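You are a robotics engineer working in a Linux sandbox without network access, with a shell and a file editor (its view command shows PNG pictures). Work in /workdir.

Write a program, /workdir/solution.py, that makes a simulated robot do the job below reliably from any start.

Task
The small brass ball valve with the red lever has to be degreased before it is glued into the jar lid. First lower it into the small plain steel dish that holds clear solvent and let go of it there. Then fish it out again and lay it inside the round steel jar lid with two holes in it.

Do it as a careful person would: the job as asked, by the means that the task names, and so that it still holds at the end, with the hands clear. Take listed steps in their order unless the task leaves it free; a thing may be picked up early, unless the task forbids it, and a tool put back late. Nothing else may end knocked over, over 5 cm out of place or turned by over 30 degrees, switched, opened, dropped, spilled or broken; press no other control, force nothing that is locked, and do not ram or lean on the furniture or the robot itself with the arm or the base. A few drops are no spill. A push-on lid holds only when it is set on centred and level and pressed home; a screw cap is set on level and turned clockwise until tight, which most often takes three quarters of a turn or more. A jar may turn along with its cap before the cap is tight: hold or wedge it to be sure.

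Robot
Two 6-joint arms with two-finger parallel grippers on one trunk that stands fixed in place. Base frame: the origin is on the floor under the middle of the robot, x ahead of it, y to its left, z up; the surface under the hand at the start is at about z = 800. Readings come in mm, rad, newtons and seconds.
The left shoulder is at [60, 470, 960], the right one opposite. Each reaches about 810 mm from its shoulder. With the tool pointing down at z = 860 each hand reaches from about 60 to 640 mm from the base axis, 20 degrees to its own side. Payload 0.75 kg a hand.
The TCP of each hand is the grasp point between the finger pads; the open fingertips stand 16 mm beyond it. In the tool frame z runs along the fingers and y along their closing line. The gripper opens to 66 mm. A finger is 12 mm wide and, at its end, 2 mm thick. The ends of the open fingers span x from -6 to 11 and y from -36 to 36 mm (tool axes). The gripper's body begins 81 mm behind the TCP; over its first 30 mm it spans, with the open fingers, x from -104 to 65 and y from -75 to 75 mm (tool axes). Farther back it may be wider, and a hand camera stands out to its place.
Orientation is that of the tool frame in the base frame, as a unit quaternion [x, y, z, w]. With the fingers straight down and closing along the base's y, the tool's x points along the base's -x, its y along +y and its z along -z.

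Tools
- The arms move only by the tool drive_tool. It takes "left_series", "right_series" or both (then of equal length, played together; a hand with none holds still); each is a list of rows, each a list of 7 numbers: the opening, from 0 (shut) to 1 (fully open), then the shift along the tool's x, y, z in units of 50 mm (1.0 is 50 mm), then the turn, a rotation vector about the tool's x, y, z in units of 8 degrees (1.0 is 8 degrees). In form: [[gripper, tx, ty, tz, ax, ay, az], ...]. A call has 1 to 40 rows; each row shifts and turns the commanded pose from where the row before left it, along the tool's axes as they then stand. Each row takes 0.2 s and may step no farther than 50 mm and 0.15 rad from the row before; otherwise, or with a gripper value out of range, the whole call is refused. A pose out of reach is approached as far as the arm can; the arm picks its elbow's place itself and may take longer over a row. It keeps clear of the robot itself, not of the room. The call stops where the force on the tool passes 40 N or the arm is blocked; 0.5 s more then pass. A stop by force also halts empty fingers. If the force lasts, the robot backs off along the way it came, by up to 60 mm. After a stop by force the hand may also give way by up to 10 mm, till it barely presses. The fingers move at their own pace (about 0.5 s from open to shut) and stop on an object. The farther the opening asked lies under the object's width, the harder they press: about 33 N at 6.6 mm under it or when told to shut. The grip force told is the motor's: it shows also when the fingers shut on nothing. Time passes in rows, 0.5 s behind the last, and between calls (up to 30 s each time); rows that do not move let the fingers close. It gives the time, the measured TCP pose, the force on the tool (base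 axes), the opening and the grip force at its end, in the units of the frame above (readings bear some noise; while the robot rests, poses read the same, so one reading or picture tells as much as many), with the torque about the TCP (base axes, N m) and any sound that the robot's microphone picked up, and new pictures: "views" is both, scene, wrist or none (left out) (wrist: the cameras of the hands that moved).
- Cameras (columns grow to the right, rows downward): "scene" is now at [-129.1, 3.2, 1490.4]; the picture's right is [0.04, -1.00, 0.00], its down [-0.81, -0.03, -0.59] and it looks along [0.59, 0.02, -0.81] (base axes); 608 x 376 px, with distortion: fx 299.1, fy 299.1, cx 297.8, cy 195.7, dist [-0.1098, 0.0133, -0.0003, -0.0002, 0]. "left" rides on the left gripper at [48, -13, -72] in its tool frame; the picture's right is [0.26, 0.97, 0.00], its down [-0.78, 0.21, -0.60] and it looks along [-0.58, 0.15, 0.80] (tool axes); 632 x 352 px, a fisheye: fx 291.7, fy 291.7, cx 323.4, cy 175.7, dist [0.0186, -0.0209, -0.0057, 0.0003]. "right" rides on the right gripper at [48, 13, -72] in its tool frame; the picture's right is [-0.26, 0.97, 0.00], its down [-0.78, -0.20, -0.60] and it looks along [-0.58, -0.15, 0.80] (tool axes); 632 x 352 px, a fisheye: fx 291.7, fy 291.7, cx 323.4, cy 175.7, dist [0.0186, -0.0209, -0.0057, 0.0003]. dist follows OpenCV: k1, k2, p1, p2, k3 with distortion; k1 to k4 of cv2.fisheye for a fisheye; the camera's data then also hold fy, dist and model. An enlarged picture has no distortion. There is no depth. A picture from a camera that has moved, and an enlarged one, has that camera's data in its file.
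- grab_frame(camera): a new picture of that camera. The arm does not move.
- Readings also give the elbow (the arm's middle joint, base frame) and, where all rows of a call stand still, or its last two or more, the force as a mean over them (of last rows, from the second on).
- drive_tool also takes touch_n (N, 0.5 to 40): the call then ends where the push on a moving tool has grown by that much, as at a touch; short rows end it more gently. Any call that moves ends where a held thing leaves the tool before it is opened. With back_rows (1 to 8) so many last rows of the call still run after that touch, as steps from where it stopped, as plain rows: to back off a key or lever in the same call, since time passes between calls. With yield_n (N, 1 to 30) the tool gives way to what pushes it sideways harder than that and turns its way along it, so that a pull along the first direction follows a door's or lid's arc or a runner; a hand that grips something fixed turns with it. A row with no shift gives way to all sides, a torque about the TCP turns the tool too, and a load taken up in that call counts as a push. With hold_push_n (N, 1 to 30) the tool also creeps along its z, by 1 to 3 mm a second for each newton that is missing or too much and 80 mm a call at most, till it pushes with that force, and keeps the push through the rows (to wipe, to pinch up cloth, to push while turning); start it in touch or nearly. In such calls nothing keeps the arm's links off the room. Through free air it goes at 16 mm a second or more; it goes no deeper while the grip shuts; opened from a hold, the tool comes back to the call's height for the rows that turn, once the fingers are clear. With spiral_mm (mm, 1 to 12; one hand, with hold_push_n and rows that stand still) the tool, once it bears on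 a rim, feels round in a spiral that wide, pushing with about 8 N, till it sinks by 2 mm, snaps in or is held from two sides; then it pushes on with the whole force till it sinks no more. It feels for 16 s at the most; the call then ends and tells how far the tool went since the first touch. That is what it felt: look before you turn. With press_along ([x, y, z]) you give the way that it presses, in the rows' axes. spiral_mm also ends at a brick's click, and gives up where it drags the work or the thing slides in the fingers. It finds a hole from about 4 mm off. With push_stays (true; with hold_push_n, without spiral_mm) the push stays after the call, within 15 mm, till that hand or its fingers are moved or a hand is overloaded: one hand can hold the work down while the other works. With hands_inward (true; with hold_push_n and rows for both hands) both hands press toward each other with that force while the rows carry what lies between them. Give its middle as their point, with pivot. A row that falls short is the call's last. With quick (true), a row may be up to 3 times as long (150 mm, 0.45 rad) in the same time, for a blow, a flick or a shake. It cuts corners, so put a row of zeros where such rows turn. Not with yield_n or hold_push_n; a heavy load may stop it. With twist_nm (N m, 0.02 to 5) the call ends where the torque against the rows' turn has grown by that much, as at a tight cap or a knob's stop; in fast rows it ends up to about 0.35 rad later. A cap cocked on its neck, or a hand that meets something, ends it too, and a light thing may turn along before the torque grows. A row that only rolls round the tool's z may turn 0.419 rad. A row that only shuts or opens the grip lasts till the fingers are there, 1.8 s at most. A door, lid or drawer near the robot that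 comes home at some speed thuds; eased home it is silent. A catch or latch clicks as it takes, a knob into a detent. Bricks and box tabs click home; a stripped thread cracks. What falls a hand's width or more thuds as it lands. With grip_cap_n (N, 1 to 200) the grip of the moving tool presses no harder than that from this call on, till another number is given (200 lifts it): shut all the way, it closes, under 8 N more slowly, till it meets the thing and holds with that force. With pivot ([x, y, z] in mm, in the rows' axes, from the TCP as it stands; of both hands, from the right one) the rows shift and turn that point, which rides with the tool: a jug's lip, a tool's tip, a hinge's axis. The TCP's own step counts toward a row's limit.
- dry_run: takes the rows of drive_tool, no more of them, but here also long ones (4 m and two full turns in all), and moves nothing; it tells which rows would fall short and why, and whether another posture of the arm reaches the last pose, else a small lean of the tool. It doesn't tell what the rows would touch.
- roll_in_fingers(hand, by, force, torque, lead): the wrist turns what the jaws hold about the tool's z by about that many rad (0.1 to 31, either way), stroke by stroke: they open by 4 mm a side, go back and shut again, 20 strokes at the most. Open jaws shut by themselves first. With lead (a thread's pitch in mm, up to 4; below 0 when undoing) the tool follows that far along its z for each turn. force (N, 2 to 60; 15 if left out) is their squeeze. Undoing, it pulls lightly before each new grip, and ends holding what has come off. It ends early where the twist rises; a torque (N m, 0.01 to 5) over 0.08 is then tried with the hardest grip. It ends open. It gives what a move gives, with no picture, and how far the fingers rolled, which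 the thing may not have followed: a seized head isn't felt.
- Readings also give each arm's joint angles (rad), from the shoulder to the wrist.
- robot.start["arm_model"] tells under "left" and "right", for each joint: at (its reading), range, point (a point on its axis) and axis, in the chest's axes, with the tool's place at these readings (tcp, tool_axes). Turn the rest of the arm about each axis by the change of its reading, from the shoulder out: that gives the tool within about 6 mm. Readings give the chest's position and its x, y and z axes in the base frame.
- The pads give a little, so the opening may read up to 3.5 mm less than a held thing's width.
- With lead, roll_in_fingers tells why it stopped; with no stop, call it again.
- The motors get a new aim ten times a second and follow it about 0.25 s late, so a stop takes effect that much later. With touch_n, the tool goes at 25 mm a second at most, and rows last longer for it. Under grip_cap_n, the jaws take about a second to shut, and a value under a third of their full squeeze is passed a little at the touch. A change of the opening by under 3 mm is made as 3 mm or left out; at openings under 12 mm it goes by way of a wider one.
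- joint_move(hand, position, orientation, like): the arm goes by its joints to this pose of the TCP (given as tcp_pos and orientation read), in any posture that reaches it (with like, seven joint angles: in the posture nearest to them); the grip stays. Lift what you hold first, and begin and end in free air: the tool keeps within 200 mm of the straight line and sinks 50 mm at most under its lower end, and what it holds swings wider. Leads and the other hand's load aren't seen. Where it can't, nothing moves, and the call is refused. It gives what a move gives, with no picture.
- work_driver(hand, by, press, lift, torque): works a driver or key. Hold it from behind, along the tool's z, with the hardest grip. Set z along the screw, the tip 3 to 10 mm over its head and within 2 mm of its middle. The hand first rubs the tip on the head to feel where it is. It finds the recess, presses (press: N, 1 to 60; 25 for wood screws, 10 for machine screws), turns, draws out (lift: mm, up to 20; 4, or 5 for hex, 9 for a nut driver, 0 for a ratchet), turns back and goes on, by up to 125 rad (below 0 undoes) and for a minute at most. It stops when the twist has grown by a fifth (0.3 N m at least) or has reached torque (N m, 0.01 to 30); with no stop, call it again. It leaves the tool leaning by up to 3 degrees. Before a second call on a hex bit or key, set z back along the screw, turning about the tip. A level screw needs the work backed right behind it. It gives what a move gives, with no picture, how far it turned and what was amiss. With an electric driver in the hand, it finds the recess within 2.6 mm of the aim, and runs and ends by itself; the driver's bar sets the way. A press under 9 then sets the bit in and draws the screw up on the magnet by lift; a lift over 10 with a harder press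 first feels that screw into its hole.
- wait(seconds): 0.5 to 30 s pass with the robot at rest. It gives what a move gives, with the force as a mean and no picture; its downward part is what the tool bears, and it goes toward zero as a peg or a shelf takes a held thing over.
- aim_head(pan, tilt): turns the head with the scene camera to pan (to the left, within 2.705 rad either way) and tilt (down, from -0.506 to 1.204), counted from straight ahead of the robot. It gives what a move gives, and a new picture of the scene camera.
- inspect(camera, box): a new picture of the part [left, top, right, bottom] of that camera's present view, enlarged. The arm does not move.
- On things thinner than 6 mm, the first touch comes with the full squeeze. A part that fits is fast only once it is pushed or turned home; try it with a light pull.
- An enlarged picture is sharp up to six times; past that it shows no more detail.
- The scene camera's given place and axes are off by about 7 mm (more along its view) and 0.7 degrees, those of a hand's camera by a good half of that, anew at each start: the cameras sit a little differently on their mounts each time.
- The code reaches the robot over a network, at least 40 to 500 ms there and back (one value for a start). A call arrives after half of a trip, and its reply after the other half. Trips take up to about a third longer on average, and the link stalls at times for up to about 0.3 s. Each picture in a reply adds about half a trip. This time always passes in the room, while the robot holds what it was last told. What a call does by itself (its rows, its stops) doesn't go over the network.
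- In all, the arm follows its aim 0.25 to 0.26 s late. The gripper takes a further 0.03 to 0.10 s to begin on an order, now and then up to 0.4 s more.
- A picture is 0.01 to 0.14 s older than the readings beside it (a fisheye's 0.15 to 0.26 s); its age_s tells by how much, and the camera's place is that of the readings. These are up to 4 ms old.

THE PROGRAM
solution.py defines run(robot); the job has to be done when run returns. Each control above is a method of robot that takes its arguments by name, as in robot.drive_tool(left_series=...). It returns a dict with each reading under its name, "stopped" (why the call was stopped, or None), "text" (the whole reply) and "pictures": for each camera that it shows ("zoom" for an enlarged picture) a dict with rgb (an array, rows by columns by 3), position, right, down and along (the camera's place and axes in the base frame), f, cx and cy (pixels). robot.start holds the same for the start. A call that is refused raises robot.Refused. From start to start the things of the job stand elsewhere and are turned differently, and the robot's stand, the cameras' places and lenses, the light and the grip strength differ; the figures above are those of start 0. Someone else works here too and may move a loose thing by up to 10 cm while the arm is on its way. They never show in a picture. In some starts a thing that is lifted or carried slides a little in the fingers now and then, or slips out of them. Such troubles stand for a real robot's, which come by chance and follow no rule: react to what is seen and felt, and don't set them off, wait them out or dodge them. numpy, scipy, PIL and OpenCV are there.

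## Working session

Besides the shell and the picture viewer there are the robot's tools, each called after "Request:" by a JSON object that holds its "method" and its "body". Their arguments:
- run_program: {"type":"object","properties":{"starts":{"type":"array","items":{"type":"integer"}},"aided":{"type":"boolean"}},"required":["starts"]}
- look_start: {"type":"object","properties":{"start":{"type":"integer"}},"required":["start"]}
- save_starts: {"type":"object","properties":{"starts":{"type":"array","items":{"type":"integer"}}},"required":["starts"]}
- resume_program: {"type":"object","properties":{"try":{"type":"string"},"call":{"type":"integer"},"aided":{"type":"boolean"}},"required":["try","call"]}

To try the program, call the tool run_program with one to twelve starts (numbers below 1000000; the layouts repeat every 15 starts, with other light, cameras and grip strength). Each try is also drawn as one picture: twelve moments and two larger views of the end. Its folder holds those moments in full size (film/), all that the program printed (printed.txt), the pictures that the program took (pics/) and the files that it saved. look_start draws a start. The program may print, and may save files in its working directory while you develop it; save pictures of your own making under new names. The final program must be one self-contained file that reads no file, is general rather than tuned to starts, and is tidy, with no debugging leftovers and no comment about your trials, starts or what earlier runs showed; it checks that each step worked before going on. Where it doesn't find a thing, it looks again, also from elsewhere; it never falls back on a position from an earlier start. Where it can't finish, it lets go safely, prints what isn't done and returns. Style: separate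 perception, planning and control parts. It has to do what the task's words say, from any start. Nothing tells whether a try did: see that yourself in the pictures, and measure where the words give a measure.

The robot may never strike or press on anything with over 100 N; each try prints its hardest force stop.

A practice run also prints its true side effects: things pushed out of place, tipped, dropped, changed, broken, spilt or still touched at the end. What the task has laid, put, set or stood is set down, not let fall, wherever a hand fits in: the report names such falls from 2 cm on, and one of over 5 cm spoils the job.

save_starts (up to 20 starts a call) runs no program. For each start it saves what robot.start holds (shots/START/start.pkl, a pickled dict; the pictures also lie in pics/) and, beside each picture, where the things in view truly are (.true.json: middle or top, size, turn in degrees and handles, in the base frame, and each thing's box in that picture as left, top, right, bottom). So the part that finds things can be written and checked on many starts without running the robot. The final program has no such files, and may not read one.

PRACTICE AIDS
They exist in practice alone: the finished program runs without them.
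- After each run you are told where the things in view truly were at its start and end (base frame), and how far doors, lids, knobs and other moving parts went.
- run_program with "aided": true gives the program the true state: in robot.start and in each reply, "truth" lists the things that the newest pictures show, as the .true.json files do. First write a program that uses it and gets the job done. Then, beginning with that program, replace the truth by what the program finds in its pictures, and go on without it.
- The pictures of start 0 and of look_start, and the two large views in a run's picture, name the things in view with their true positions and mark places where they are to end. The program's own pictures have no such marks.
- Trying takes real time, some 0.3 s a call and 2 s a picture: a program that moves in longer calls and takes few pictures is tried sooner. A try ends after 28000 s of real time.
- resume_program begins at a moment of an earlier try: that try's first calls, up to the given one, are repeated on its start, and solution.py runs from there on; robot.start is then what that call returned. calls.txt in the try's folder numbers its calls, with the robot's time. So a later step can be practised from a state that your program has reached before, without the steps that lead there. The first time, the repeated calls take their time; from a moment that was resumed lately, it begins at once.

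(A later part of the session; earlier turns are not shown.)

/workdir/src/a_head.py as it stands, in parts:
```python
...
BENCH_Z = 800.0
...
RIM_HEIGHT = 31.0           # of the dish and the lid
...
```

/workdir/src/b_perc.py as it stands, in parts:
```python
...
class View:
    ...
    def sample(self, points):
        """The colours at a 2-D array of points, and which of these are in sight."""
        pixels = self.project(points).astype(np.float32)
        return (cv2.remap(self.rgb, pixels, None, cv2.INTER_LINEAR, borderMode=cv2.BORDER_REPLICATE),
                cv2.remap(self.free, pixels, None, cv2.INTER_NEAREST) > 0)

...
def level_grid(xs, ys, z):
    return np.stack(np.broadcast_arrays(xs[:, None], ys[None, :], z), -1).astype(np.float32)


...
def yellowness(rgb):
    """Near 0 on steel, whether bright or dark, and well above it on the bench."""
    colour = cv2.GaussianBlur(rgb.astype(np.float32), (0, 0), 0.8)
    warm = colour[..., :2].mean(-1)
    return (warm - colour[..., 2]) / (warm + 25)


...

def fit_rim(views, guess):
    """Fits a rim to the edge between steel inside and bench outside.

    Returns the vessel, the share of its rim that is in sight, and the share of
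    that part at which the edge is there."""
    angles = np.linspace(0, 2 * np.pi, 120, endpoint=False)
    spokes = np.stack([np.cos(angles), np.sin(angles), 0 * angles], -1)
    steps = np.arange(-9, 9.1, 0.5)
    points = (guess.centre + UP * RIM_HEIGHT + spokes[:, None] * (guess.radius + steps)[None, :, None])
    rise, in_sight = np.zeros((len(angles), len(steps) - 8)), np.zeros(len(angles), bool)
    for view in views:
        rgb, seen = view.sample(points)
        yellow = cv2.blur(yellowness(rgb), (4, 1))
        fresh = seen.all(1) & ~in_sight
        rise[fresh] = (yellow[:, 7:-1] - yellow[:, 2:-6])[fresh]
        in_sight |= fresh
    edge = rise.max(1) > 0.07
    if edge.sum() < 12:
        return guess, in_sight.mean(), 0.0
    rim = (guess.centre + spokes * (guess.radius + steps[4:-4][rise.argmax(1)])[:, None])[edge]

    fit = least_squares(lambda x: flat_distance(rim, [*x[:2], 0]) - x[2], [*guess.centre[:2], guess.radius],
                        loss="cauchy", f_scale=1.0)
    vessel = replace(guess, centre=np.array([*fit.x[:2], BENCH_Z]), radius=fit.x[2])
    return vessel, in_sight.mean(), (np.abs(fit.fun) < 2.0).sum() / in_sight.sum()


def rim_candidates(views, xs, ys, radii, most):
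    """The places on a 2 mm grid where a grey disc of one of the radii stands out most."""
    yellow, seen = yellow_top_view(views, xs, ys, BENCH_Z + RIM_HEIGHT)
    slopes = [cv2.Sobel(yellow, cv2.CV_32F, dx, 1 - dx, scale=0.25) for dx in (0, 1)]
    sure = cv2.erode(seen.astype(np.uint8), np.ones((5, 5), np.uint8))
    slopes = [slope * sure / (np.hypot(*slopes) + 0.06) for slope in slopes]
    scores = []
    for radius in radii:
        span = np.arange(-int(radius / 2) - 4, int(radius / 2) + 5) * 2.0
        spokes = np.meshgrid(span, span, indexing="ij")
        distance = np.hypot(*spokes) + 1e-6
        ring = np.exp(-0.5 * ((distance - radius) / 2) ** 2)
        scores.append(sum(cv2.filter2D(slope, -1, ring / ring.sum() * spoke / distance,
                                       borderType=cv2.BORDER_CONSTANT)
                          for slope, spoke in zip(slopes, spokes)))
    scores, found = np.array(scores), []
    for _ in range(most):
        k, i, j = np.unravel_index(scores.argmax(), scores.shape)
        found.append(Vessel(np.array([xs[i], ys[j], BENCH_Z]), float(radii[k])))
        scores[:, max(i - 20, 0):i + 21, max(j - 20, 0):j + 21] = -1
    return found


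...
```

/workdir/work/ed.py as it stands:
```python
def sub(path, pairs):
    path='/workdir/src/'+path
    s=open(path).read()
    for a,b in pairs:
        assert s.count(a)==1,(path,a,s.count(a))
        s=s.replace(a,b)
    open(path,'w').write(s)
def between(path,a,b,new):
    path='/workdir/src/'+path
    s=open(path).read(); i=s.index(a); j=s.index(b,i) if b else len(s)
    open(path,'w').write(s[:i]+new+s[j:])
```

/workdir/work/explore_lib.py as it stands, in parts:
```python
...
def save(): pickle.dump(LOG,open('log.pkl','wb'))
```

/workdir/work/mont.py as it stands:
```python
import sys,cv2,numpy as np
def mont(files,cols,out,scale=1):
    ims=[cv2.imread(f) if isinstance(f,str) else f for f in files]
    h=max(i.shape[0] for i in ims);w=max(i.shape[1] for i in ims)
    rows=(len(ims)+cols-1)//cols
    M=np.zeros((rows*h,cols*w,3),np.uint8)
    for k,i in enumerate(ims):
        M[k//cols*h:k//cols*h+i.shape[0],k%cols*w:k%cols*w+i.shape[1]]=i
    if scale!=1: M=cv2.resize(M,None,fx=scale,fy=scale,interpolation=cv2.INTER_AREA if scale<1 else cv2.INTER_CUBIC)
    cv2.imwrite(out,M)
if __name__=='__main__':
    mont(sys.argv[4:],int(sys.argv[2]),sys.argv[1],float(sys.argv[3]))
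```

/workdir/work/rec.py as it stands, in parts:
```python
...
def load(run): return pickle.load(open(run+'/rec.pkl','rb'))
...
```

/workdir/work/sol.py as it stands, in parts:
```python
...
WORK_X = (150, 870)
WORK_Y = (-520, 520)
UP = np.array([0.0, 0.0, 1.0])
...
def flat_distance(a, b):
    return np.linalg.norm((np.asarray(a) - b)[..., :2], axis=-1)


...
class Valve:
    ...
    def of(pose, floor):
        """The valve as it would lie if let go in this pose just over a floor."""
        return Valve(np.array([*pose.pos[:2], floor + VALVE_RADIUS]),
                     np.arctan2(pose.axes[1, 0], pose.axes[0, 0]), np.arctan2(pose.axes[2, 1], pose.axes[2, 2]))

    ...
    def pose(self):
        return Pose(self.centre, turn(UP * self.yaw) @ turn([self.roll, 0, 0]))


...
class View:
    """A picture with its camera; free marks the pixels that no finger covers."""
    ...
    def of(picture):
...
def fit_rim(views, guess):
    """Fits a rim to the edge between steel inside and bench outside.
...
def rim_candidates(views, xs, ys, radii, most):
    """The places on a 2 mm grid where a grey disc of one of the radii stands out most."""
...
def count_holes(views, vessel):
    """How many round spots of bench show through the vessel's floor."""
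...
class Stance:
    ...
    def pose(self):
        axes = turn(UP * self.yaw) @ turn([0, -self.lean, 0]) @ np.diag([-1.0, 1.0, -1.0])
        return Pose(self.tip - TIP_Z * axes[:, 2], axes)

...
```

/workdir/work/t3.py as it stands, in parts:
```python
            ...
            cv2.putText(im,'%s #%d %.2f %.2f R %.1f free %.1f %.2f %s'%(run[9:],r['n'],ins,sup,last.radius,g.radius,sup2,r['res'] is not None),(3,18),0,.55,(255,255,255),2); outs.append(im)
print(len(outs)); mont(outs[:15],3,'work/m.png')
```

```bash
cd /workdir && cat src/e_job.py src/z_dev.py build.sh; ls runs | tail -20; ls runs/012_start21 runs/012_start21/pics
```

```text
# ------------------------------------------------------------------- the job

class Job:
    # Heights of the fingertips over the bench.
    CARRY = 76              # asked for between places; the hand may sag to HOVER
    HOVER = 48              # clear of the rims
    NEAR = 21               # for a second look on the way down
    MOVED_AT_MOST = 125     # how far a vessel is looked for round its last place
    SOAK_SECONDS = 5
    DRIP_SECONDS = 2

    def __init__(self, robot):
        self.robot = robot
        self.arms = [Arm(robot, side) for side in ("left", "right")]
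        self.head = Head(robot)
        self.model = ValveModel()
        self.bench = None
        self.vessels = {}
        self.valve = None
        self.grasp = None

    # looking

    def survey(self):
        """Finds the things, picks the arm, and calibrates both cameras against each other."""
        for arm in self.arms:
            arm.park()
        for pan, tilt in ((0.0, 0.87), (0.2, 0.8), (-0.2, 0.95)):
            self.head.aim(pan, tilt)
            views = self.head.tiles(WORK_X, WORK_Y)
            self.vessels = find_vessels(views)
            if len(self.vessels) == 2:
                break
        else:
            raise Trouble("the dish and the lid were not both found")
        self.valve = find_valve(views, self.vessels.values(), self.model)
        places = [thing.centre for thing in (*self.vessels.values(), self.valve) if thing]
        self.arm = min(self.arms, key=lambda arm: flat_distance(places, arm.shoulder).max())
        self.bench = BenchMap(views)
        self.calibrate(places[-1])

    def note_things(self, views):
        """Updates the vessels and the valve from the scene camera's views."""
        for name in self.vessels:
            self.spot_vessel(name, views, self.MOVED_AT_MOST)
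        self.valve = find_valve(views, self.vessels.values(), self.model)

    def level_map(self, view):
        """Corrects the scene camera's tilt, and the map with it, by a hand camera's view."""
        located = self.bench.locate(view, (42, 10, 4))
        if located is None:
            return False
        self.head.tilt_error = self.bench.scene_tilt(located)
        self.bench = BenchMap([self.head.levelled(tile) for tile in self.bench.views])
        self.vessels.update(find_vessels(self.bench.views))
        self.valve = find_valve(self.bench.views, self.vessels.values(), self.model)
        return True

    def calibrate(self, towards):
        """Holds the hand over bare bench till the map is level and two measures of its camera agree."""
        arm, mounts, level = self.arm, [], False
        yaw = arm.bearing(towards)
        fingertips = np.array([[0, side * FULL_GAP / 2, TIP_Z] for side in (-1, 1)])
        for swing, (distance, height) in itertools.product((0, -0.2, 0.2, -0.4), ((440, 130), (490, 100))):
            tip = arm.shoulder * [1, 1, 0] + distance * heading(yaw + swing) + UP * (BENCH_Z + height)
            stance = Stance(tip, yaw / 2, 0.1, FULL_GAP)
            eye = stance.pose.apply(arm.mount.pos)
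            behind = hit_level(eye, stance.pose.apply(fingertips) - eye, BENCH_Z + RIM_HEIGHT / 2)
            if any(vessel.holds(behind, -30).any() for vessel in self.vessels.values()):
                continue
            arm.move(stance, step=25, picture=True)
            view = self.hand_view()
            level = level or self.level_map(view)
            pixels = view.project(arm.tool.apply(fingertips))
            zoom = arm.view([int(v) for v in (*(pixels.min(0) - 48), *(pixels.max(0) + 48))])
            mount = camera_mount(zoom, arm.tool, arm.gap)
            if mount is None:
                continue
            if level and any(np.linalg.norm(mount.pos - other) < 1.2 for other in mounts):
                arm.mount = Pose(mount.pos, arm.mount.axes)
                self.look()
                return
            mounts.append(mount.pos)
        raise Trouble("the hand camera could not be calibrated")

    def hand_view(self):
        """The hand camera's view, with the fingers and what they hold masked."""
        blocks = finger_blocks(self.arm.gap)
        if self.holding():
            blocks.append(self.grasp.held.apply(self.model.box))
        return self.arm.view().without([self.arm.tool.apply(block) for block in blocks])

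    def look(self):
        """The hand camera's view; corrects the arm's pose by it where enough bench shows."""
        view = self.hand_view()
        located = self.bench.locate(view) or self.bench.locate(view, (42, 10, 4))
        if located is None:
            return view
        self.arm.correct(located.pose)
        return located

    def spot_vessel(self, name, views, reach):
        """Updates a vessel from the views; False if it does not show within reach of its last place."""
        found = refind_vessel(views, self.vessels[name], reach)
        if found is not None:
            self.vessels[name] = found
        return found is not None

    def spot_valve(self, view):
        """Updates the valve, and any vessel close to it, from a hand camera's view."""
        for name, vessel in self.vessels.items():
            if vessel.holds(self.arm.stance.tip, -40):
                self.spot_vessel(name, [view], self.MOVED_AT_MOST)
        self.valve = find_valve([view], self.vessels.values(), self.model, self.valve)
        return self.valve is not None

    def lookouts(self, place):
        """Takes the hand to several points of view on a place, and yields its camera's views."""
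        arm = self.arm
        for swing in (0.0, 0.9, -0.9):
            stance = pointing_at(place, arm.bearing(place) + swing, 95, arm.gap_command, arm.strain)
            if stance is not None and self.go(stance):
                yield self.look()

    def search_valve(self):
        """Looks for the valve with the scene camera and the arm aside, then with the hand's camera."""
        places = [self.arm.stance.tip]
        self.arm.park()
        self.note_things(self.head.tiles(WORK_X, WORK_Y))
        if self.valve is not None:
            return
        places += [vessel.centre for vessel in self.vessels.values()]
        places += [np.array([x, y, BENCH_Z]) for x in (620, 420) for y in (250, 50, -150)]
        if not any(self.spot_valve(view) for place in places for view in self.lookouts(place)):
            raise Trouble("the valve was not found")

    def search_vessel(self, name):
        """Looks for a vessel with the scene camera, then from elsewhere, then with the arm aside."""
        last = self.vessels[name]
        span = np.array([-1, 1]) * (last.radius + self.MOVED_AT_MOST)

        def sights():
            yield self.head.tiles(last.centre[0] + span, last.centre[1] + span)
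            for view in self.lookouts(last.centre):
                yield [view]
            self.arm.park()
            yield self.head.tiles(WORK_X, WORK_Y)

        if not any(self.spot_vessel(name, views, self.MOVED_AT_MOST) for views in sights()):
            raise Trouble(f"the {name} was not found again")

    # handling

    def holding(self):
        return self.grasp is not None and self.arm.gap > 9

    def lies_in(self, name):
        return self.valve is not None and self.vessels[name].holds(self.valve.centre, VALVE_RADIUS / 2)

    def go(self, stance):
        """Goes to a stance, over the rims unless it lies straight ahead; False if stopped."""
        arm = self.arm
        if not arm.stance.in_line_with(stance):
            arm.rise(self.HOVER)
            if not arm.move(stance.at_height(max(self.CARRY, stance.height))):
                return False
        return arm.move(stance, step=8, picture=True)

    def reach_for_valve(self, best_lean):
        """Brings the open fingers down round the valve, looking on the way.
        Returns the grasp, or None if things are not as planned."""
        arm = self.arm
        grasp = plan_grasp(self.valve, self.vessels.values(), arm.strain, best_lean)
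        for height in (self.HOVER, self.NEAR):
            aim = grasp.stance.at_height(height)
            arm.gap_command = aim.gap
            if not (self.go(aim) and self.spot_valve(self.look())):
                return None
            grasp = plan_grasp(self.valve, self.vessels.values(), arm.strain, best_lean)
            if not aim.in_line_with(grasp.stance):
                return None
        if arm.lower(grasp.stance) > 3.0:
            self.valve = None
            return None
        planned = self.valve
        if not self.spot_valve(self.look()):
            return None
        miss = (grasp.stance.tip + self.valve.centre - planned.centre - arm.stance.tip) @ arm.tool.axes
        return grasp if abs(miss[0]) < 3.5 and abs(miss[1]) < 7 else None

    def pick(self, target):
        """Grips and lifts the valve, leaning as the hand will have to at the target."""
        arm = self.arm
        there = pointing_at(target.centre, arm.bearing(target.centre), 0, FULL_GAP, arm.strain)
        if there is None:
            raise Trouble("the place for the valve is out of reach")
        for _ in range(8):
            if self.valve is None:
                self.search_valve()
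            grasp = self.reach_for_valve(there.lean)
            if grasp is not None:
                arm.set_gap(0, stages=5)
                if -6.5 < arm.gap - grasp.width < 3.5:
                    self.grasp, self.valve = grasp, None
                    arm.rise(self.HOVER)
                    return
                arm.set_gap(grasp.stance.gap, stages=3)
            arm.rise(self.HOVER)
        raise Trouble("the valve could not be gripped")

    def reach_into(self, name):
        """Brings the held valve down to a vessel's floor, looking on the way.
        Returns the stance there, or None if things are not as planned."""
        arm = self.arm
        place = plan_release(self.grasp, self.model.corners, self.vessels[name], self.vessels.values(), arm.strain)
        for height in (self.HOVER + 4, self.NEAR):
            aim = place.at_height(height)
            if not (self.go(aim) and self.holding()):
                return None
            if not self.spot_vessel(name, [self.look()], self.MOVED_AT_MOST):
                arm.rise(self.HOVER)
                self.search_vessel(name)
                return None
            place = plan_release(self.grasp, self.model.corners, self.vessels[name], self.vessels.values(), arm.strain)
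            if not aim.in_line_with(place):
                return None
        return place if arm.lower(place) < 12 and self.holding() else None

    def set_down(self, name):
        """Lowers the held valve into a vessel and lets go; False if it was lost on the way."""
        arm = self.arm
        for _ in range(6):
            if not self.holding():
                print("The valve has slipped out of the fingers; picking it up again.")
                self.grasp = None
                arm.set_gap(0.7 * FULL_GAP, stages=3)
                return False
            place = self.reach_into(name)
            if place is not None:
                self.valve = Valve.of(arm.tool.then(self.grasp.held), self.vessels[name].floor)
                self.grasp = None
                arm.set_gap(place.gap, stages=3)
                return True
        raise Trouble(f"the valve could not be lowered into the {name}")

    def transfer(self, name):
        """Takes the valve from where it lies to a vessel, till it is seen to lie in there."""
        arm = self.arm
        for _ in range(6):
            self.pick(self.vessels[name])
            if self.vessels["dish"].holds(arm.stance.tip):
                arm.wait(self.DRIP_SECONDS)
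            laid = self.set_down(name)
            arm.rise(self.HOVER)
            if not self.spot_valve(self.look()):
                self.search_valve()
            if laid and self.lies_in(name):
                return
        raise Trouble(f"the valve did not stay in the {name}")

    def degrease(self):
        self.transfer("dish")
        self.arm.wait(self.SOAK_SECONDS)

    def lay_in_lid(self):
        """Ends once the valve is seen in the lid after the hand has been away."""
        for _ in range(3):
            self.transfer("lid")
            self.search_valve()
            if self.lies_in("lid"):
                return
        raise Trouble("the valve did not stay in the lid")

    def withdraw(self):
        """Sets down what is still held, and takes the hand away."""
        arm = self.arm
        if self.holding():
            below = arm.stance.at_height(self.grasp.stance.height)
            arm.move(below.at_height(self.NEAR), step=8)
            arm.lower(below)
            arm.set_gap(self.grasp.stance.gap, stages=3)
            self.grasp = None
        arm.park()


def run(robot):
    job = Job(robot)
    steps = [("find the valve, the dish and the lid", job.survey),
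             ("lower the valve into the solvent", job.degrease),
             ("lay it in the lid", job.lay_in_lid)]
    try:
        while steps:
            steps[0][1]()
            steps.pop(0)
        print("Done: the valve has been in the solvent and lies in the lid.")
    except (Trouble, robot.Refused) as reason:
        print(f"Not done: {'; '.join(name for name, _ in steps)} ({reason}).")
    try:
        job.withdraw()
    except (Trouble, robot.Refused) as reason:
        print(f"Not done: take the hand away ({reason}).")


# ---- development recorder
import pickle as _pk, functools as _ft, time as _time
np.set_printoptions(precision=1, suppress=True, linewidth=220)
_LOG = []; _REC = []; _J = [None]; _N = [0]
def _say(*a): _LOG.append(' '.join(str(x) for x in a))
def _vs(v): return v and '%s yaw %.0f roll %.0f score %.2f' % (v.centre, np.degrees(v.yaw), np.degrees(v.roll), v.score)
def _ss(s): return s and '%s yaw %.0f lean %.0f gap %.1f' % (s.tip, np.degrees(s.yaw), np.degrees(s.lean), s.gap)
def _vd(v): return dict(rgb=cv2.imencode('.png', v.rgb)[1], free=cv2.imencode('.png', v.free)[1], pos=v.pose.pos, axes=v.pose.axes, focal=v.focal, middle=v.middle, model=v.model, dist=v.dist)
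def _hook(owner, name, after, before=None):
    f = getattr(owner, name) if owner else globals()[name]
    @_ft.wraps(f)
    def g(*a, **k):
        if before: before(*a, **k)
        r = f(*a, **k)
        if after: after(r, *a, **k)
        return r
    if owner: setattr(owner, name, g)
    else: globals()[name] = g
def _played(r, arm, rows, *a, **k):
    rd = arm.reading
    _say('  #%d t=%.0f' % (_N[0], rd['clock']), arm.side[0], len(rows), 'tip', _ss(arm.stance), 'lag', arm.command.pos - arm.read_pose.pos, 'F', np.round(rd[arm.side + '_force']), 'grip', rd[arm.side + '_grip_force'], rd['stopped'] or '', *[l for l in rd['text'].split('\n') if any(w in l for w in ('sound', 'heard', 'short', 'microphone'))])
_hook(Arm, '_play', _played)
_hook(Arm, 'correct', lambda r, arm, c: _say('    correct', arm.offset, np.degrees(rotvec(arm.skew)), 'tip', _ss(arm.stance)))
_hook(BenchMap, 'locate', lambda r, *a, **k: r is None and _say('    LOCATE FAILED'))
_hook(None, 'camera_mount', lambda r, *a: _say('    mount', r and r.pos))
def _fv(r, views, ves, model, *a, **k):
    _say('    find_valve', len(views), _vs(r)); _REC.append(dict(kind='valve', n=_N[0], views=[_vd(v) for v in views], vessels=[(v.centre, v.radius, v.floor) for v in ves], last=a and a[0] and (a[0].centre, a[0].yaw, a[0].roll), res=r and (r.centre, r.yaw, r.roll, r.score)))
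_hook(None, 'find_valve', _fv)
_hook(None, 'find_vessels', lambda r, v: _say('    vessels', {k: (x.centre[:2], round(float(x.radius), 1)) for k, x in r.items()}))
def _rv(r, views, last, reach, *a, **k):
    _say('    refind', len(views), reach, last.centre[:2], '->', r and r.centre[:2], r and np.round(np.array(fit_rim(views, r)[1:]) * 100)); _REC.append(dict(kind='vessel', n=_N[0], views=[_vd(v) for v in views], last=(last.centre, last.radius), reach=reach, res=r and r.centre))
_hook(None, 'refind_vessel', _rv)
def _lk(r, job, *a, **k):
    t = job.arm.tool; _REC.append(dict(kind='look', n=_N[0], views=[_vd(r)], tool=(t.pos, t.axes), gap=job.arm.gap, held=job.grasp and (job.grasp.held.pos, job.grasp.held.axes)))
_hook(Job, 'look', _lk)
_hook(None, 'plan_grasp', lambda r, *a: _say('    plan_grasp', _ss(r.stance), 'w %.1f' % r.width))
_hook(None, 'plan_release', lambda r, *a: _say('    plan_release', _ss(r)))
for _m in ('survey', 'pick', 'set_down', 'search_valve', 'search_vessel', 'withdraw'):
    _hook(Job, _m, None, (lambda m: lambda job, *a: _say('==', m, *[x for x in a if isinstance(x, str)]))(_m))
class _Counting:
    def __init__(s, robot): s._r = robot; s.start = robot.start; s.Refused = robot.Refused
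    def __getattr__(s, n):
        f = getattr(s._r, n)
        def g(**k): _N[0] += 1; return f(**k)
        return g
_run = run
def run(robot):
    try: _run(_Counting(robot))
    finally:
        open('dev.txt', 'w').write('\n'.join(_LOG) + '\n'); _pk.dump(_REC, open('rec.pkl', 'wb'))
#!/bin/sh
cd /workdir; cat src/a_head.py src/b_perc.py src/c_plan.py src/d_ctrl.py src/e_job.py > work/sol.py
if [ "$1" = final ]; then cp work/sol.py solution.py; else cat work/sol.py src/z_dev.py $2 > solution.py; fi
python3 -c "import ast;ast.parse(open('solution.py').read())"
011_start14
011_start3
011_start4
011_start5
011_start6
011_start7
011_start8
011_start9
012_start14
012_start15
012_start16
012_start17
012_start18
012_start19
012_start20
012_start21
012_start22
012_start23
012_start24
012_start25
runs/012_start21:
calls.txt
dev.txt
film
film.png
pics
printed.txt
rec.pkl
solution.py

runs/012_start21/pics:
000_left.json
000_left.png
000_right.json
000_right.png
000_scene.json
000_scene.png
004_scene.json
004_scene.png
005_zoom.json
005_zoom.png
006_zoom.json
006_zoom.png
007_zoom.json
007_zoom.png
008_zoom.json
008_zoom.png
009_zoom.json
009_zoom.png
010_zoom.json
010_zoom.png
011_zoom.json
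011_zoom.png
012_zoom.json
012_zoom.png
013_zoom.json
013_zoom.png
014_zoom.json
014_zoom.png
015_zoom.json
015_zoom.png
016_zoom.json
016_zoom.png
017_scene.json
017_scene.png
018_zoom.json
018_zoom.png
019_zoom.json
019_zoom.png
020_zoom.json
020_zoom.png
021_zoom.json
021_zoom.png
022_zoom.json
022_zoom.png
023_zoom.json
023_zoom.png
024_zoom.json
024_zoom.png
025_zoom.json
025_zoom.png
026_zoom.json
026_zoom.png
027_zoom.json
027_zoom.png
028_zoom.json
028_zoom.png
029_zoom.json
029_zoom.png
030_zoom.json
030_zoom.png
031_zoom.json
031_zoom.png
032_zoom.json
032_zoom.png
033_scene.json
033_scene.png
034_zoom.json
034_zoom.png
035_zoom.json
035_zoom.png
036_zoom.json
036_zoom.png
037_zoom.json
037_zoom.png
038_zoom.json
038_zoom.png
039_zoom.json
039_zoom.png
040_zoom.json
040_zoom.png
041_zoom.json
041_zoom.png
042_zoom.json
042_zoom.png
043_zoom.json
043_zoom.png
044_zoom.json
044_zoom.png
045_zoom.json
045_zoom.png
046_zoom.json
046_zoom.png
047_zoom.json
047_zoom.png
048_zoom.json
048_zoom.png
049_zoom.json
049_zoom.png
```

```bash
cd /workdir && cat runs/012_start21/pics/005_zoom.json; cat work/rec.py work/ed.py work/summ.py; cat > work/t6.py <<'E'
import sys,glob,json; sys.path.insert(0,'work')
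from sol import *
from PIL import Image
def ld(p):
    d=json.load(open(p[:-4]+'.json')); d['rgb']=np.array(Image.open(p).convert('RGB')); return View.of(d)
def groups(run):
    gs=[]
    for p in sorted(glob.glob(run+'/pics/*.png')):
        if p.endswith('_scene.png'): gs.append([])
        elif p.endswith('_zoom.png'): gs[-1].append(p)
        elif gs and gs[-1] : break
    return [g for g in gs if g]
if __name__=='__main__':
  for run in sys.argv[1:]:
    for g in groups(run):
        views=[ld(p) for p in g]
        xs, ys = np.arange(*WORK_X, 2.0), np.arange(*WORK_Y, 2.0)
        print(run,len(views))
        for guess in rim_candidates(views, xs, ys, np.arange(52, 90, 2), 5):
            v,s,u=fit_rim(views,guess); print('  ',guess.centre[:2],guess.radius,v.centre[:2].round(1),round(v.radius,1),round(s,2),round(u,2),count_holes(views,v))
E
python3 work/t6.py runs/012_start21
```

```text
{"position": [-124.6, 0.1, 1496.0], "right": [0.0009, -1.0, 0.0], "down": [-0.7649, -0.0007, -0.6442], "along": [0.6442, 0.0006, -0.7649], "f": 1368.2, "cx": 1000.5, "cy": 392.3, "age_s": 0.025}import sys,pickle,time; sys.path.insert(0,'/workdir/work')
from sol import *
from mont import mont
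np.set_printoptions(precision=1,suppress=True,linewidth=200)
def vw(d): return View(cv2.imdecode(d['rgb'],1),cv2.imdecode(d['free'],0),Pose(d['pos'],d['axes']),d['focal'],d['middle'],d['model'],d['dist'])
def load(run): return pickle.load(open(run+'/rec.pkl','rb'))
vm=ValveModel()
def overlay(view,v,vm=vm,txt='',lines=True):
    c=view.project(v.centre); k=np.linalg.norm(view.project(v.centre+view.pose.axes[:,0]*40)-c)
    Z=300/(2*k); M=np.array([[Z,0,150-Z*c[0]],[0,Z,150-Z*c[1]]]); im=cv2.warpAffine(view.rgb,M,(300,300),flags=cv2.INTER_CUBIC)
    for _,m,faces,_ in vm.parts if lines else []:
        p=view.project(v.pose.apply(np.vstack(faces[:2])))*Z+M[:,2]
        cv2.polylines(im,[cv2.convexHull((p*16).astype(np.int32))],True,(0,255,255),1,cv2.LINE_AA,4)
    cv2.putText(im,'%s %.2f'%(txt,v.score),(3,15),0,.5,(255,255,255)); return im[...,::-1]
def sub(path, pairs):
    path='/workdir/src/'+path
    s=open(path).read()
    for a,b in pairs:
        assert s.count(a)==1,(path,a,s.count(a))
        s=s.replace(a,b)
    open(path,'w').write(s)
def between(path,a,b,new):
    path='/workdir/src/'+path
    s=open(path).read(); i=s.index(a); j=s.index(b,i) if b else len(s)
    open(path,'w').write(s[:i]+new+s[j:])
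import sys,re,numpy as np
for run in sys.argv[1:]:
    L=open(run+'/dev.txt').read().split('\n')
    mounts=[l.split('mount')[1].strip() for l in L if 'mount' in l]
    sc=[float(l.split('score')[1]) for l in L if 'score' in l]
    F=[np.linalg.norm(np.array(re.search(r' F \[(.*?)\]',l).group(1).split(),float)) for l in L if ' F [' in l]
    ref=[l for l in L if 'refind 12' in l]
    seq=' '.join(l[3:].replace('search_','S').replace('set_down ','>') for l in L if l.startswith('=='))
    g=[l for l in L if 'plan_grasp' in l]; rl=[l for l in L if 'plan_release' in l]
    ln=lambda l:re.search(r'yaw (\S+) lean (\S+)',l).groups()
    def xy(l):
        m=re.search(r'-> \[(.*?)\]',l); return np.array(m.group(1).split(),float) if m else np.full(2,np.nan)
    mv=[round(float(np.linalg.norm(xy(ref[i])-xy(ref[-2+i]))),1) for i in (0,1)] if len(ref)>=4 else None
    print(run[5:],'|',seq,'| mountNone',mounts.count('None'),'of',len(mounts),'minscore',min(sc,default=0),'Vnone',sum('find_valve' in l and 'None' in l for l in L),'Rnone',sum('refind' in l and 'None' in l for l in L),'locfail',sum('LOCATE' in l for l in L)//2,'Fmax %.0f'%max(F),'stops',sum('stopped' in l for l in L),'moved',mv, g and ln(g[0]), rl and (ln(rl[0]),ln(rl[-1])))
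runs/012_start21 12
   [432. 132.] 66.0 [432.6 131.5] 65.8 1.0 1.0 0
   [ 280. -100.] 82.0 [ 281.9 -100.4] 82.8 1.0 0.52 2
   [ 588. -446.] 72.0 [ 584.  -448.6] 74.5 1.0 0.38 0
   [ 580. -400.] 72.0 [ 581.2 -400.3] 70.6 1.0 0.28 0
   [ 782. -148.] 54.0 [ 777.8 -150.2] 51.2 0.84 0.32 0
runs/012_start21 15
   [434. 134.] 66.0 [433.6 134.3] 65.9 1.0 1.0 0
   [282. -96.] 82.0 [282.4 -97.7] 82.7 1.0 0.53 2
   [ 586. -444.] 74.0 [ 583.9 -445.8] 75.0 1.0 0.35 0
   [ 582. -398.] 72.0 [ 581.9 -396.1] 70.2 1.0 0.26 0
   [ 824. -158.] 56.0 [ 820.6 -157.6] 54.2 1.0 0.2 0
runs/012_start21 16
   [430. 128.] 66.0 [430.7 128.9] 65.8 1.0 1.0 0
   [ 278. -102.] 82.0 [ 279.  -102.9] 82.2 1.0 0.47 2
   [ 586. -448.] 72.0 [ 586.4 -451.6] 73.9 1.0 0.32 0
   [ 578. -404.] 72.0 [ 579.2 -403.2] 70.5 1.0 0.27 0
   [ 822. -162.] 56.0 [ 817.1 -163. ] 54.7 1.0 0.23 0
```

View /workdir/runs/012_start21/pics/004_scene.png

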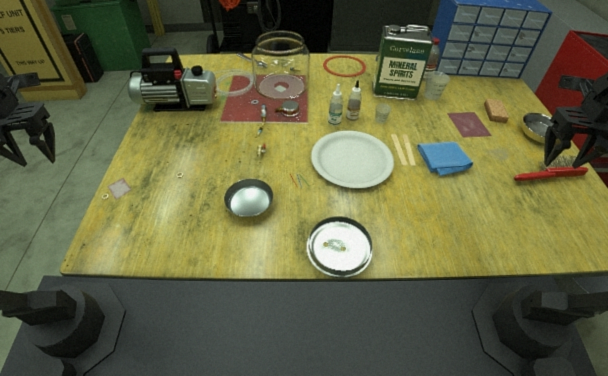

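```bash
cd /workdir && cat > work/t7.py <<'E'
import sys; sys.path.insert(0,'work')
from t6 import *
ims=[]
for run in sys.argv[1:]:
    g=groups(run)[0]; views=[ld(p) for p in g]
    xs, ys = np.arange(*WORK_X, 2.0), np.arange(*WORK_Y, 2.0)
    for guess in rim_candidates(views, xs, ys, np.arange(52, 90, 2), 2):
        v,s,u=fit_rim(views,guess)
        span=np.arange(-110,110,0.5)
        grid=level_grid(v.centre[0]-span,v.centre[1]-span,BENCH_Z+RIM_HEIGHT)
        im=np.zeros((440,440,3),np.uint8)
        for w in views:
            rgb,seen=w.sample(grid); im[seen]=rgb[seen]
        cv2.circle(im,(220,220),int(v.radius*2),(255,0,0),1); cv2.putText(im,'%s R%.1f %.2f'%(run[5:],v.radius,u),(3,15),0,.5,(255,255,255))
        ims.append(im)
while len(ims)%4: ims.append(ims[0]*0)
Image.fromarray(np.vstack([np.hstack(ims[i:i+4]) for i in range(0,len(ims),4)])).save('work/m.png')
E
python3 work/t7.py runs/012_start21 runs/011_start6; grep -h "vessels" runs/012_*/dev.txt runs/011_*/dev.txt | awk 'NR%2==0' | cut -c1-140; ls shots; grep -A12 -i '"lid\|jar' shots/6/pics/*scene.true.json | head -60
```

```text
    vessels {'dish': (array([388.2, 340.9]), 65.9), 'lid': (array([286.9, -98. ]), 76.3)}
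    vessels {'dish': (array([469.4, 306.6]), 67.0), 'lid': (array([333.1,   2. ]), 77.5)}
    vessels {'dish': (array([371.3,  92.9]), 65.8), 'lid': (array([ 315.9, -169. ]), 76.0)}
    vessels {'dish': (array([411.1, 223.2]), 67.1), 'lid': (array([320.2, -47.9]), 77.6)}
    vessels {'dish': (array([394.2, 203.4]), 65.1), 'lid': (array([298. , -64.2]), 75.3)}
    vessels {'dish': (array([408.9, 217.8]), 64.8), 'lid': (array([ 350.2, -129.2]), 74.7)}
    vessels {'dish': (array([435.1, 148.6]), 65.7), 'lid': (array([339.7, -49.1]), 76.0)}
    vessels {'dish': (array([433.6, 134.3]), 65.9)}
    vessels {'dish': (array([345.4, 163. ]), 68.7), 'lid': (array([ 345.2, -178.4]), 78.4)}
    vessels {'dish': (array([413.1, 228.3]), 65.4), 'lid': (array([ 296.9, -107. ]), 76.0)}
    vessels {'dish': (array([351., 255.]), 67.0), 'lid': (array([358.9, -32.5]), 78.1)}
    vessels {'dish': (array([429.8, 254.7]), 66.2), 'lid': (array([312.1,  51.9]), 77.0)}
    vessels {'dish': (array([434.3, 268.7]), 66.5), 'lid': (array([312.4,  66.7]), 76.6)}
    vessels {'dish': (array([457. , 291.3]), 66.4), 'lid': (array([399.9, -56.1]), 76.2)}
    vessels {'dish': (array([406.7, 348.6]), 67.3), 'lid': (array([301.7, -96.2]), 77.3)}
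    vessels {'dish': (array([411.9, 232.9]), 66.8), 'lid': (array([ 349.1, -123. ]), 76.0)}
    vessels {'dish': (array([418.6, 136.3]), 65.6), 'lid': (array([276.8, -96.3]), 75.5)}
    vessels {'dish': (array([419.1, 234.8]), 65.4), 'lid': (array([ 301.7, -100.4]), 75.6)}
0
1
10
11
12
13
14
2
3
4
5
6
7
8
9grep: shots/6/pics/*scene.true.json: No such file or directory
```

View /workdir/work/m.png

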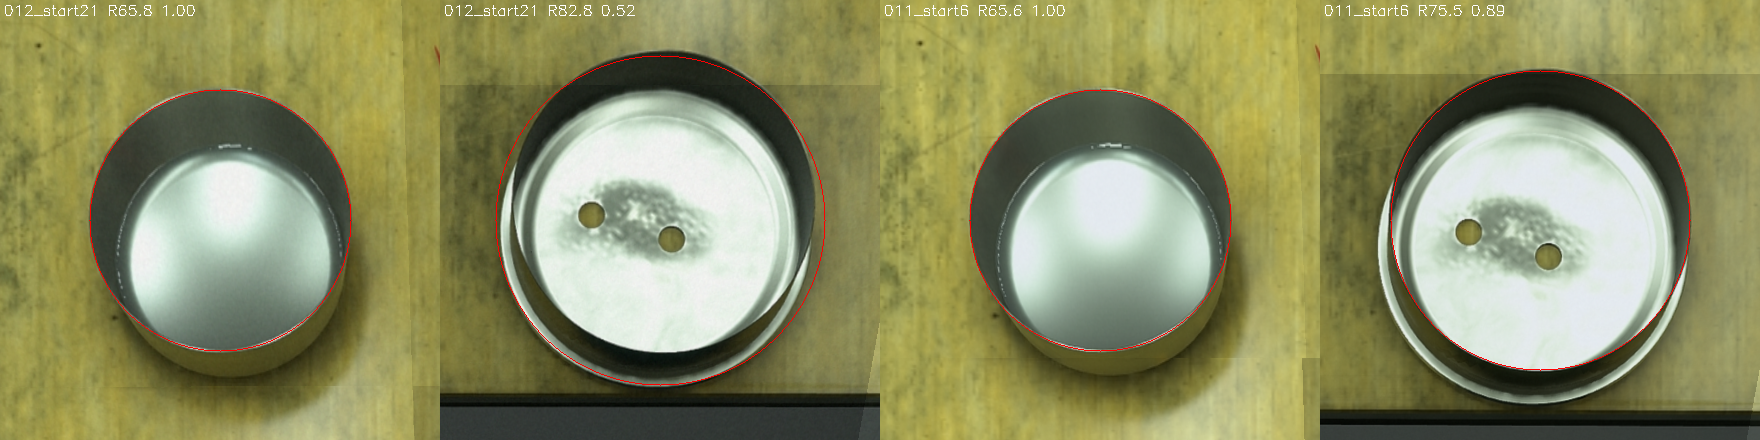

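```bash
cd /workdir && cp work/sol.py work/sol_old.py && python3 - <<'E'
import sys; sys.path.insert(0,'work')
from ed import *
between('b_perc.py','def fit_rim(','def rim_candidates(','''def rim_edges(views, rings, spokes):
    """How sharply steel gives way to bench along each spoke, and which spokes are in sight.

    Where the outer wall faces the camera it may mirror something dark instead."""
    edges, in_sight = np.zeros(rings.shape[:2]), np.zeros(len(spokes), bool)
    for view in views:
        rgb, seen = view.sample(rings)
        layers = np.dstack([yellowness(rgb), np.log(rgb.mean(-1, dtype=np.float32) + 20)])
        yellower, brighter = np.moveaxis(cv2.filter2D(layers, -1, np.repeat([[-0.25, 0, 0.25]], [4, 1, 4], 1)), -1, 0)
        facing = ((view.pose.pos - rings[:, rings.shape[1] // 2]) * spokes).sum(-1) > 0
        fresh = seen.all(1) & ~in_sight
        edges[fresh] = np.maximum(yellower, -0.15 * brighter * facing[:, None])[fresh]
        in_sight |= fresh
    return edges, in_sight


def fit_rim(views, guess):
    """Fits the most complete circle of edges near a guess.

    Returns the vessel, the share of its rim that is in sight, and the share of
    that part at which the edge is there."""
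    angles = np.linspace(0, 2 * np.pi, 120, endpoint=False)
    spokes = np.stack([np.cos(angles), np.sin(angles), 0 * angles], -1)
    radii = guess.radius + np.arange(-REACH, REACH + 0.1, 0.5)
    edges, in_sight = rim_edges(views, guess.centre + UP * RIM_HEIGHT + spokes[:, None] * radii[:, None], spokes)
    shifts = np.array(list(itertools.product(np.arange(-10, 10.1), repeat=3)))
    circles = guess.radius + shifts[:, :2] @ spokes[:, :2].T + shifts[:, 2:]
    cells = np.rint((circles - radii[0]) / 0.5).astype(int) + 1
    votes = np.pad(np.clip(edges, 0, 0.2), ((0, 0), (1, 1)))[np.arange(len(spokes)), np.clip(cells, 0, len(radii) + 1)]
    edges *= np.abs(radii - circles[votes.sum(1).argmax(), :, None]) < 3
    edge = edges.max(1) > 0.07
    if edge.sum() < 12:
        return guess, in_sight.mean(), 0.0
    rim = (guess.centre + spokes * radii[edges.argmax(1), None])[edge]
    fit = least_squares(lambda x: flat_distance(rim, [*x[:2], 0]) - x[2], [*guess.centre[:2], guess.radius],
                        loss="cauchy", f_scale=1.0)
    vessel = replace(guess, centre=np.array([*fit.x[:2], BENCH_Z]), radius=fit.x[2])
    return vessel, in_sight.mean(), (np.abs(fit.fun) < 2.0).sum() / in_sight.sum()


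''')
sub('b_perc.py',[('def rim_edges(','REACH = 16\n\n\ndef rim_edges(')])
E
./build.sh; cat > work/t8.py <<'E'
import sys,time; sys.path.insert(0,'work')
from t6 import *
import sol_old
from multiprocessing import Pool
def f(run):
    g=groups(run)[0]; views=[ld(p) for p in g]
    xs, ys = np.arange(*WORK_X, 2.0), np.arange(*WORK_Y, 2.0)
    s=run[5:]
    for guess in rim_candidates(views, xs, ys, np.arange(52, 90, 2), 5):
        v,a,u=fit_rim(views,guess); o,a2,u2=sol_old.fit_rim(views,guess)
        s+=' | d%.1f R%.1f/%.1f %.2f/%.2f h%d'%(flat_distance(v.centre,o.centre),v.radius,o.radius,u,u2,count_holes(views,v))
    return s
with Pool(8) as p:
    for s in p.map(f,sys.argv[1:]): print(s)
E
nproc; time python3 work/t8.py runs/012_* runs/011_*
```

```text
2
012_start14 | d0.0 R67.3/67.3 1.00/1.00 h0 | d0.1 R77.3/77.3 0.96/0.90 h2 | d2.3 R76.6/75.5 0.33/0.30 h0 | d0.1 R72.5/72.6 0.28/0.27 h0 | d7.6 R55.3/62.7 0.15/0.16 h0
012_start15 | d0.0 R66.2/66.2 1.00/1.00 h0 | d0.1 R76.5/76.6 0.97/0.91 h2 | d10.3 R75.7/67.8 0.42/0.30 h0 | d0.3 R70.1/70.1 0.25/0.26 h0 | d1.3 R65.4/64.3 0.31/0.30 h0
012_start16 | d0.0 R66.6/66.6 1.00/1.00 h0 | d0.1 R77.2/77.2 0.91/0.90 h2 | d3.6 R69.6/69.6 0.32/0.26 h0 | d8.6 R63.2/57.2 0.26/0.22 h0 | d4.6 R57.2/55.3 0.33/0.25 h0
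012_start17 | d0.0 R67.9/67.9 1.00/1.00 h0 | d0.0 R78.1/78.2 0.93/0.88 h2 | d1.6 R76.9/75.9 0.33/0.32 h0 | d0.2 R72.6/72.7 0.28/0.28 h0 | d11.1 R51.8/61.5 0.17/0.13 h0
012_start18 | d0.0 R65.2/65.2 1.00/1.00 h0 | d0.1 R75.1/75.1 0.95/0.90 h2 | d0.3 R74.6/74.4 0.38/0.32 h0 | d0.1 R68.9/69.0 0.28/0.28 h0 | d4.7 R52.7/54.4 0.19/0.14 h0
012_start19 | d0.1 R64.4/64.4 1.00/1.00 h0 | d0.1 R74.9/74.9 0.80/0.78 h2 | d9.8 R75.4/72.6 0.45/0.28 h0 | d0.2 R69.4/69.4 0.28/0.28 h0 | d1.3 R63.7/63.7 0.33/0.28 h0
012_start20 | d0.0 R65.6/65.6 1.00/1.00 h0 | d0.1 R76.1/76.2 0.96/0.89 h2 | d9.1 R76.4/68.8 0.39/0.27 h0 | d0.0 R71.0/71.0 0.28/0.26 h1 | d3.8 R66.3/65.5 0.34/0.33 h0
012_start21 | d0.0 R65.8/65.8 1.00/1.00 h0 | d6.0 R78.2/82.8 0.62/0.52 h2 | d2.2 R75.8/74.5 0.38/0.38 h0 | d0.0 R70.5/70.6 0.28/0.28 h0 | d6.6 R53.2/51.2 0.33/0.32 h0
012_start22 | d0.0 R68.7/68.7 1.00/1.00 h0 | d0.0 R78.4/78.4 0.94/0.89 h2 | d5.3 R70.8/71.1 0.33/0.25 h0 | d8.1 R72.4/66.5 0.25/0.25 h0 | d6.2 R46.1/51.7 0.31/0.30 h0
012_start23 | d0.0 R65.4/65.4 1.00/1.00 h0 | d0.0 R76.0/76.0 0.87/0.82 h2 | d2.5 R76.5/74.9 0.35/0.31 h0 | d0.1 R70.1/70.1 0.28/0.28 h0 | d5.8 R55.5/60.9 0.21/0.16 h0
012_start24 | d0.0 R67.0/67.0 1.00/1.00 h0 | d0.1 R78.0/78.1 0.93/0.91 h2 | d7.9 R78.4/71.5 0.37/0.24 h0 | d0.0 R72.9/72.9 0.28/0.28 h0 | d2.5 R68.4/67.0 0.31/0.30 h0
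012_start25 | d0.0 R66.2/66.2 1.00/1.00 h0 | d0.1 R76.9/77.0 0.93/0.89 h2 | d0.3 R77.6/77.6 0.38/0.30 h0 | d0.1 R72.3/72.4 0.27/0.27 h0 | d7.6 R58.3/65.6 0.21/0.16 h0
011_start10 | d0.0 R66.5/66.5 1.00/1.00 h0 | d0.2 R76.5/76.6 0.94/0.90 h2 | d1.5 R75.9/74.8 0.39/0.33 h0 | d0.1 R71.2/71.2 0.28/0.28 h0 | d7.0 R55.3/61.7 0.22/0.15 h0
011_start11 | d0.0 R66.2/66.2 1.00/1.00 h0 | d0.1 R75.9/76.0 0.94/0.88 h2 | d0.2 R74.4/74.2 0.33/0.33 h0 | d0.1 R69.7/69.7 0.28/0.27 h0 | d4.1 R54.9/56.7 0.19/0.15 h0
011_start12 | d0.0 R66.4/66.4 0.93/0.93 h0 | d0.0 R76.1/76.2 0.81/0.78 h2 | d2.2 R75.1/76.3 0.37/0.30 h0 | d0.1 R70.8/70.8 0.28/0.27 h0 | d8.1 R55.6/63.7 0.19/0.17 h0
011_start13 | d0.0 R65.7/65.7 1.00/1.00 h0 | d0.1 R75.8/75.9 0.93/0.89 h2 | d2.8 R67.6/67.5 0.30/0.27 h0 | d0.2 R62.6/62.7 0.26/0.23 h0 | d2.8 R52.5/52.8 0.46/0.35 h1
011_start14 | d0.0 R67.3/67.3 1.00/1.00 h0 | d0.1 R77.3/77.3 0.96/0.90 h2 | d2.3 R76.6/75.5 0.33/0.30 h0 | d0.1 R72.5/72.6 0.28/0.27 h0 | d7.6 R55.3/62.7 0.15/0.16 h0
011_start3 | d0.1 R66.3/66.3 1.00/1.00 h0 | d0.0 R76.4/76.5 0.97/0.89 h2 | d4.0 R76.8/75.0 0.35/0.31 h0 | d0.2 R70.8/70.8 0.28/0.28 h0 | d5.0 R56.5/61.2 0.17/0.14 h0
011_start4 | d0.0 R66.8/66.8 1.00/1.00 h0 | d0.0 R75.9/76.0 0.81/0.77 h2 | d0.2 R73.9/73.9 0.38/0.34 h0 | d0.2 R70.3/70.4 0.27/0.28 h0 | d6.2 R55.0/60.7 0.16/0.13 h0
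011_start5 | d0.0 R66.3/66.3 1.00/1.00 h0 | d0.1 R76.5/76.6 0.91/0.87 h2 | d1.4 R76.2/75.9 0.33/0.35 h0 | d0.1 R71.4/71.5 0.29/0.29 h0 | d9.4 R55.1/64.1 0.17/0.15 h0
011_start6 | d0.0 R65.7/65.6 1.00/1.00 h0 | d0.1 R75.4/75.5 0.92/0.89 h2 | d1.6 R74.9/74.1 0.37/0.32 h0 | d0.0 R70.4/70.4 0.28/0.28 h0 | d6.4 R57.6/63.8 0.17/0.16 h0
011_start7 | d0.0 R67.1/67.1 0.98/0.98 h0 | d0.0 R77.1/77.2 0.93/0.93 h2 | d3.2 R69.6/69.5 0.29/0.25 h1 | d0.3 R64.6/64.6 0.25/0.24 h0 | d6.1 R55.6/53.7 0.37/0.28 h0
011_start8 | d0.0 R65.4/65.4 1.00/1.00 h0 | d0.0 R75.6/75.6 0.88/0.85 h2 | d1.1 R75.2/75.1 0.37/0.32 h0 | d0.1 R69.3/69.3 0.26/0.26 h0 | d1.9 R58.9/57.5 0.17/0.13 h0
011_start9 | d0.0 R65.0/64.9 1.00/1.00 h0 | d0.0 R74.9/74.9 0.94/0.90 h2 | d1.8 R74.7/75.6 0.41/0.31 h0 | d0.1 R69.1/69.2 0.27/0.26 h0 | d8.0 R62.9/57.3 0.21/0.14 h0
real	0m12.218s
user	0m23.057s
sys	0m0.935s
```

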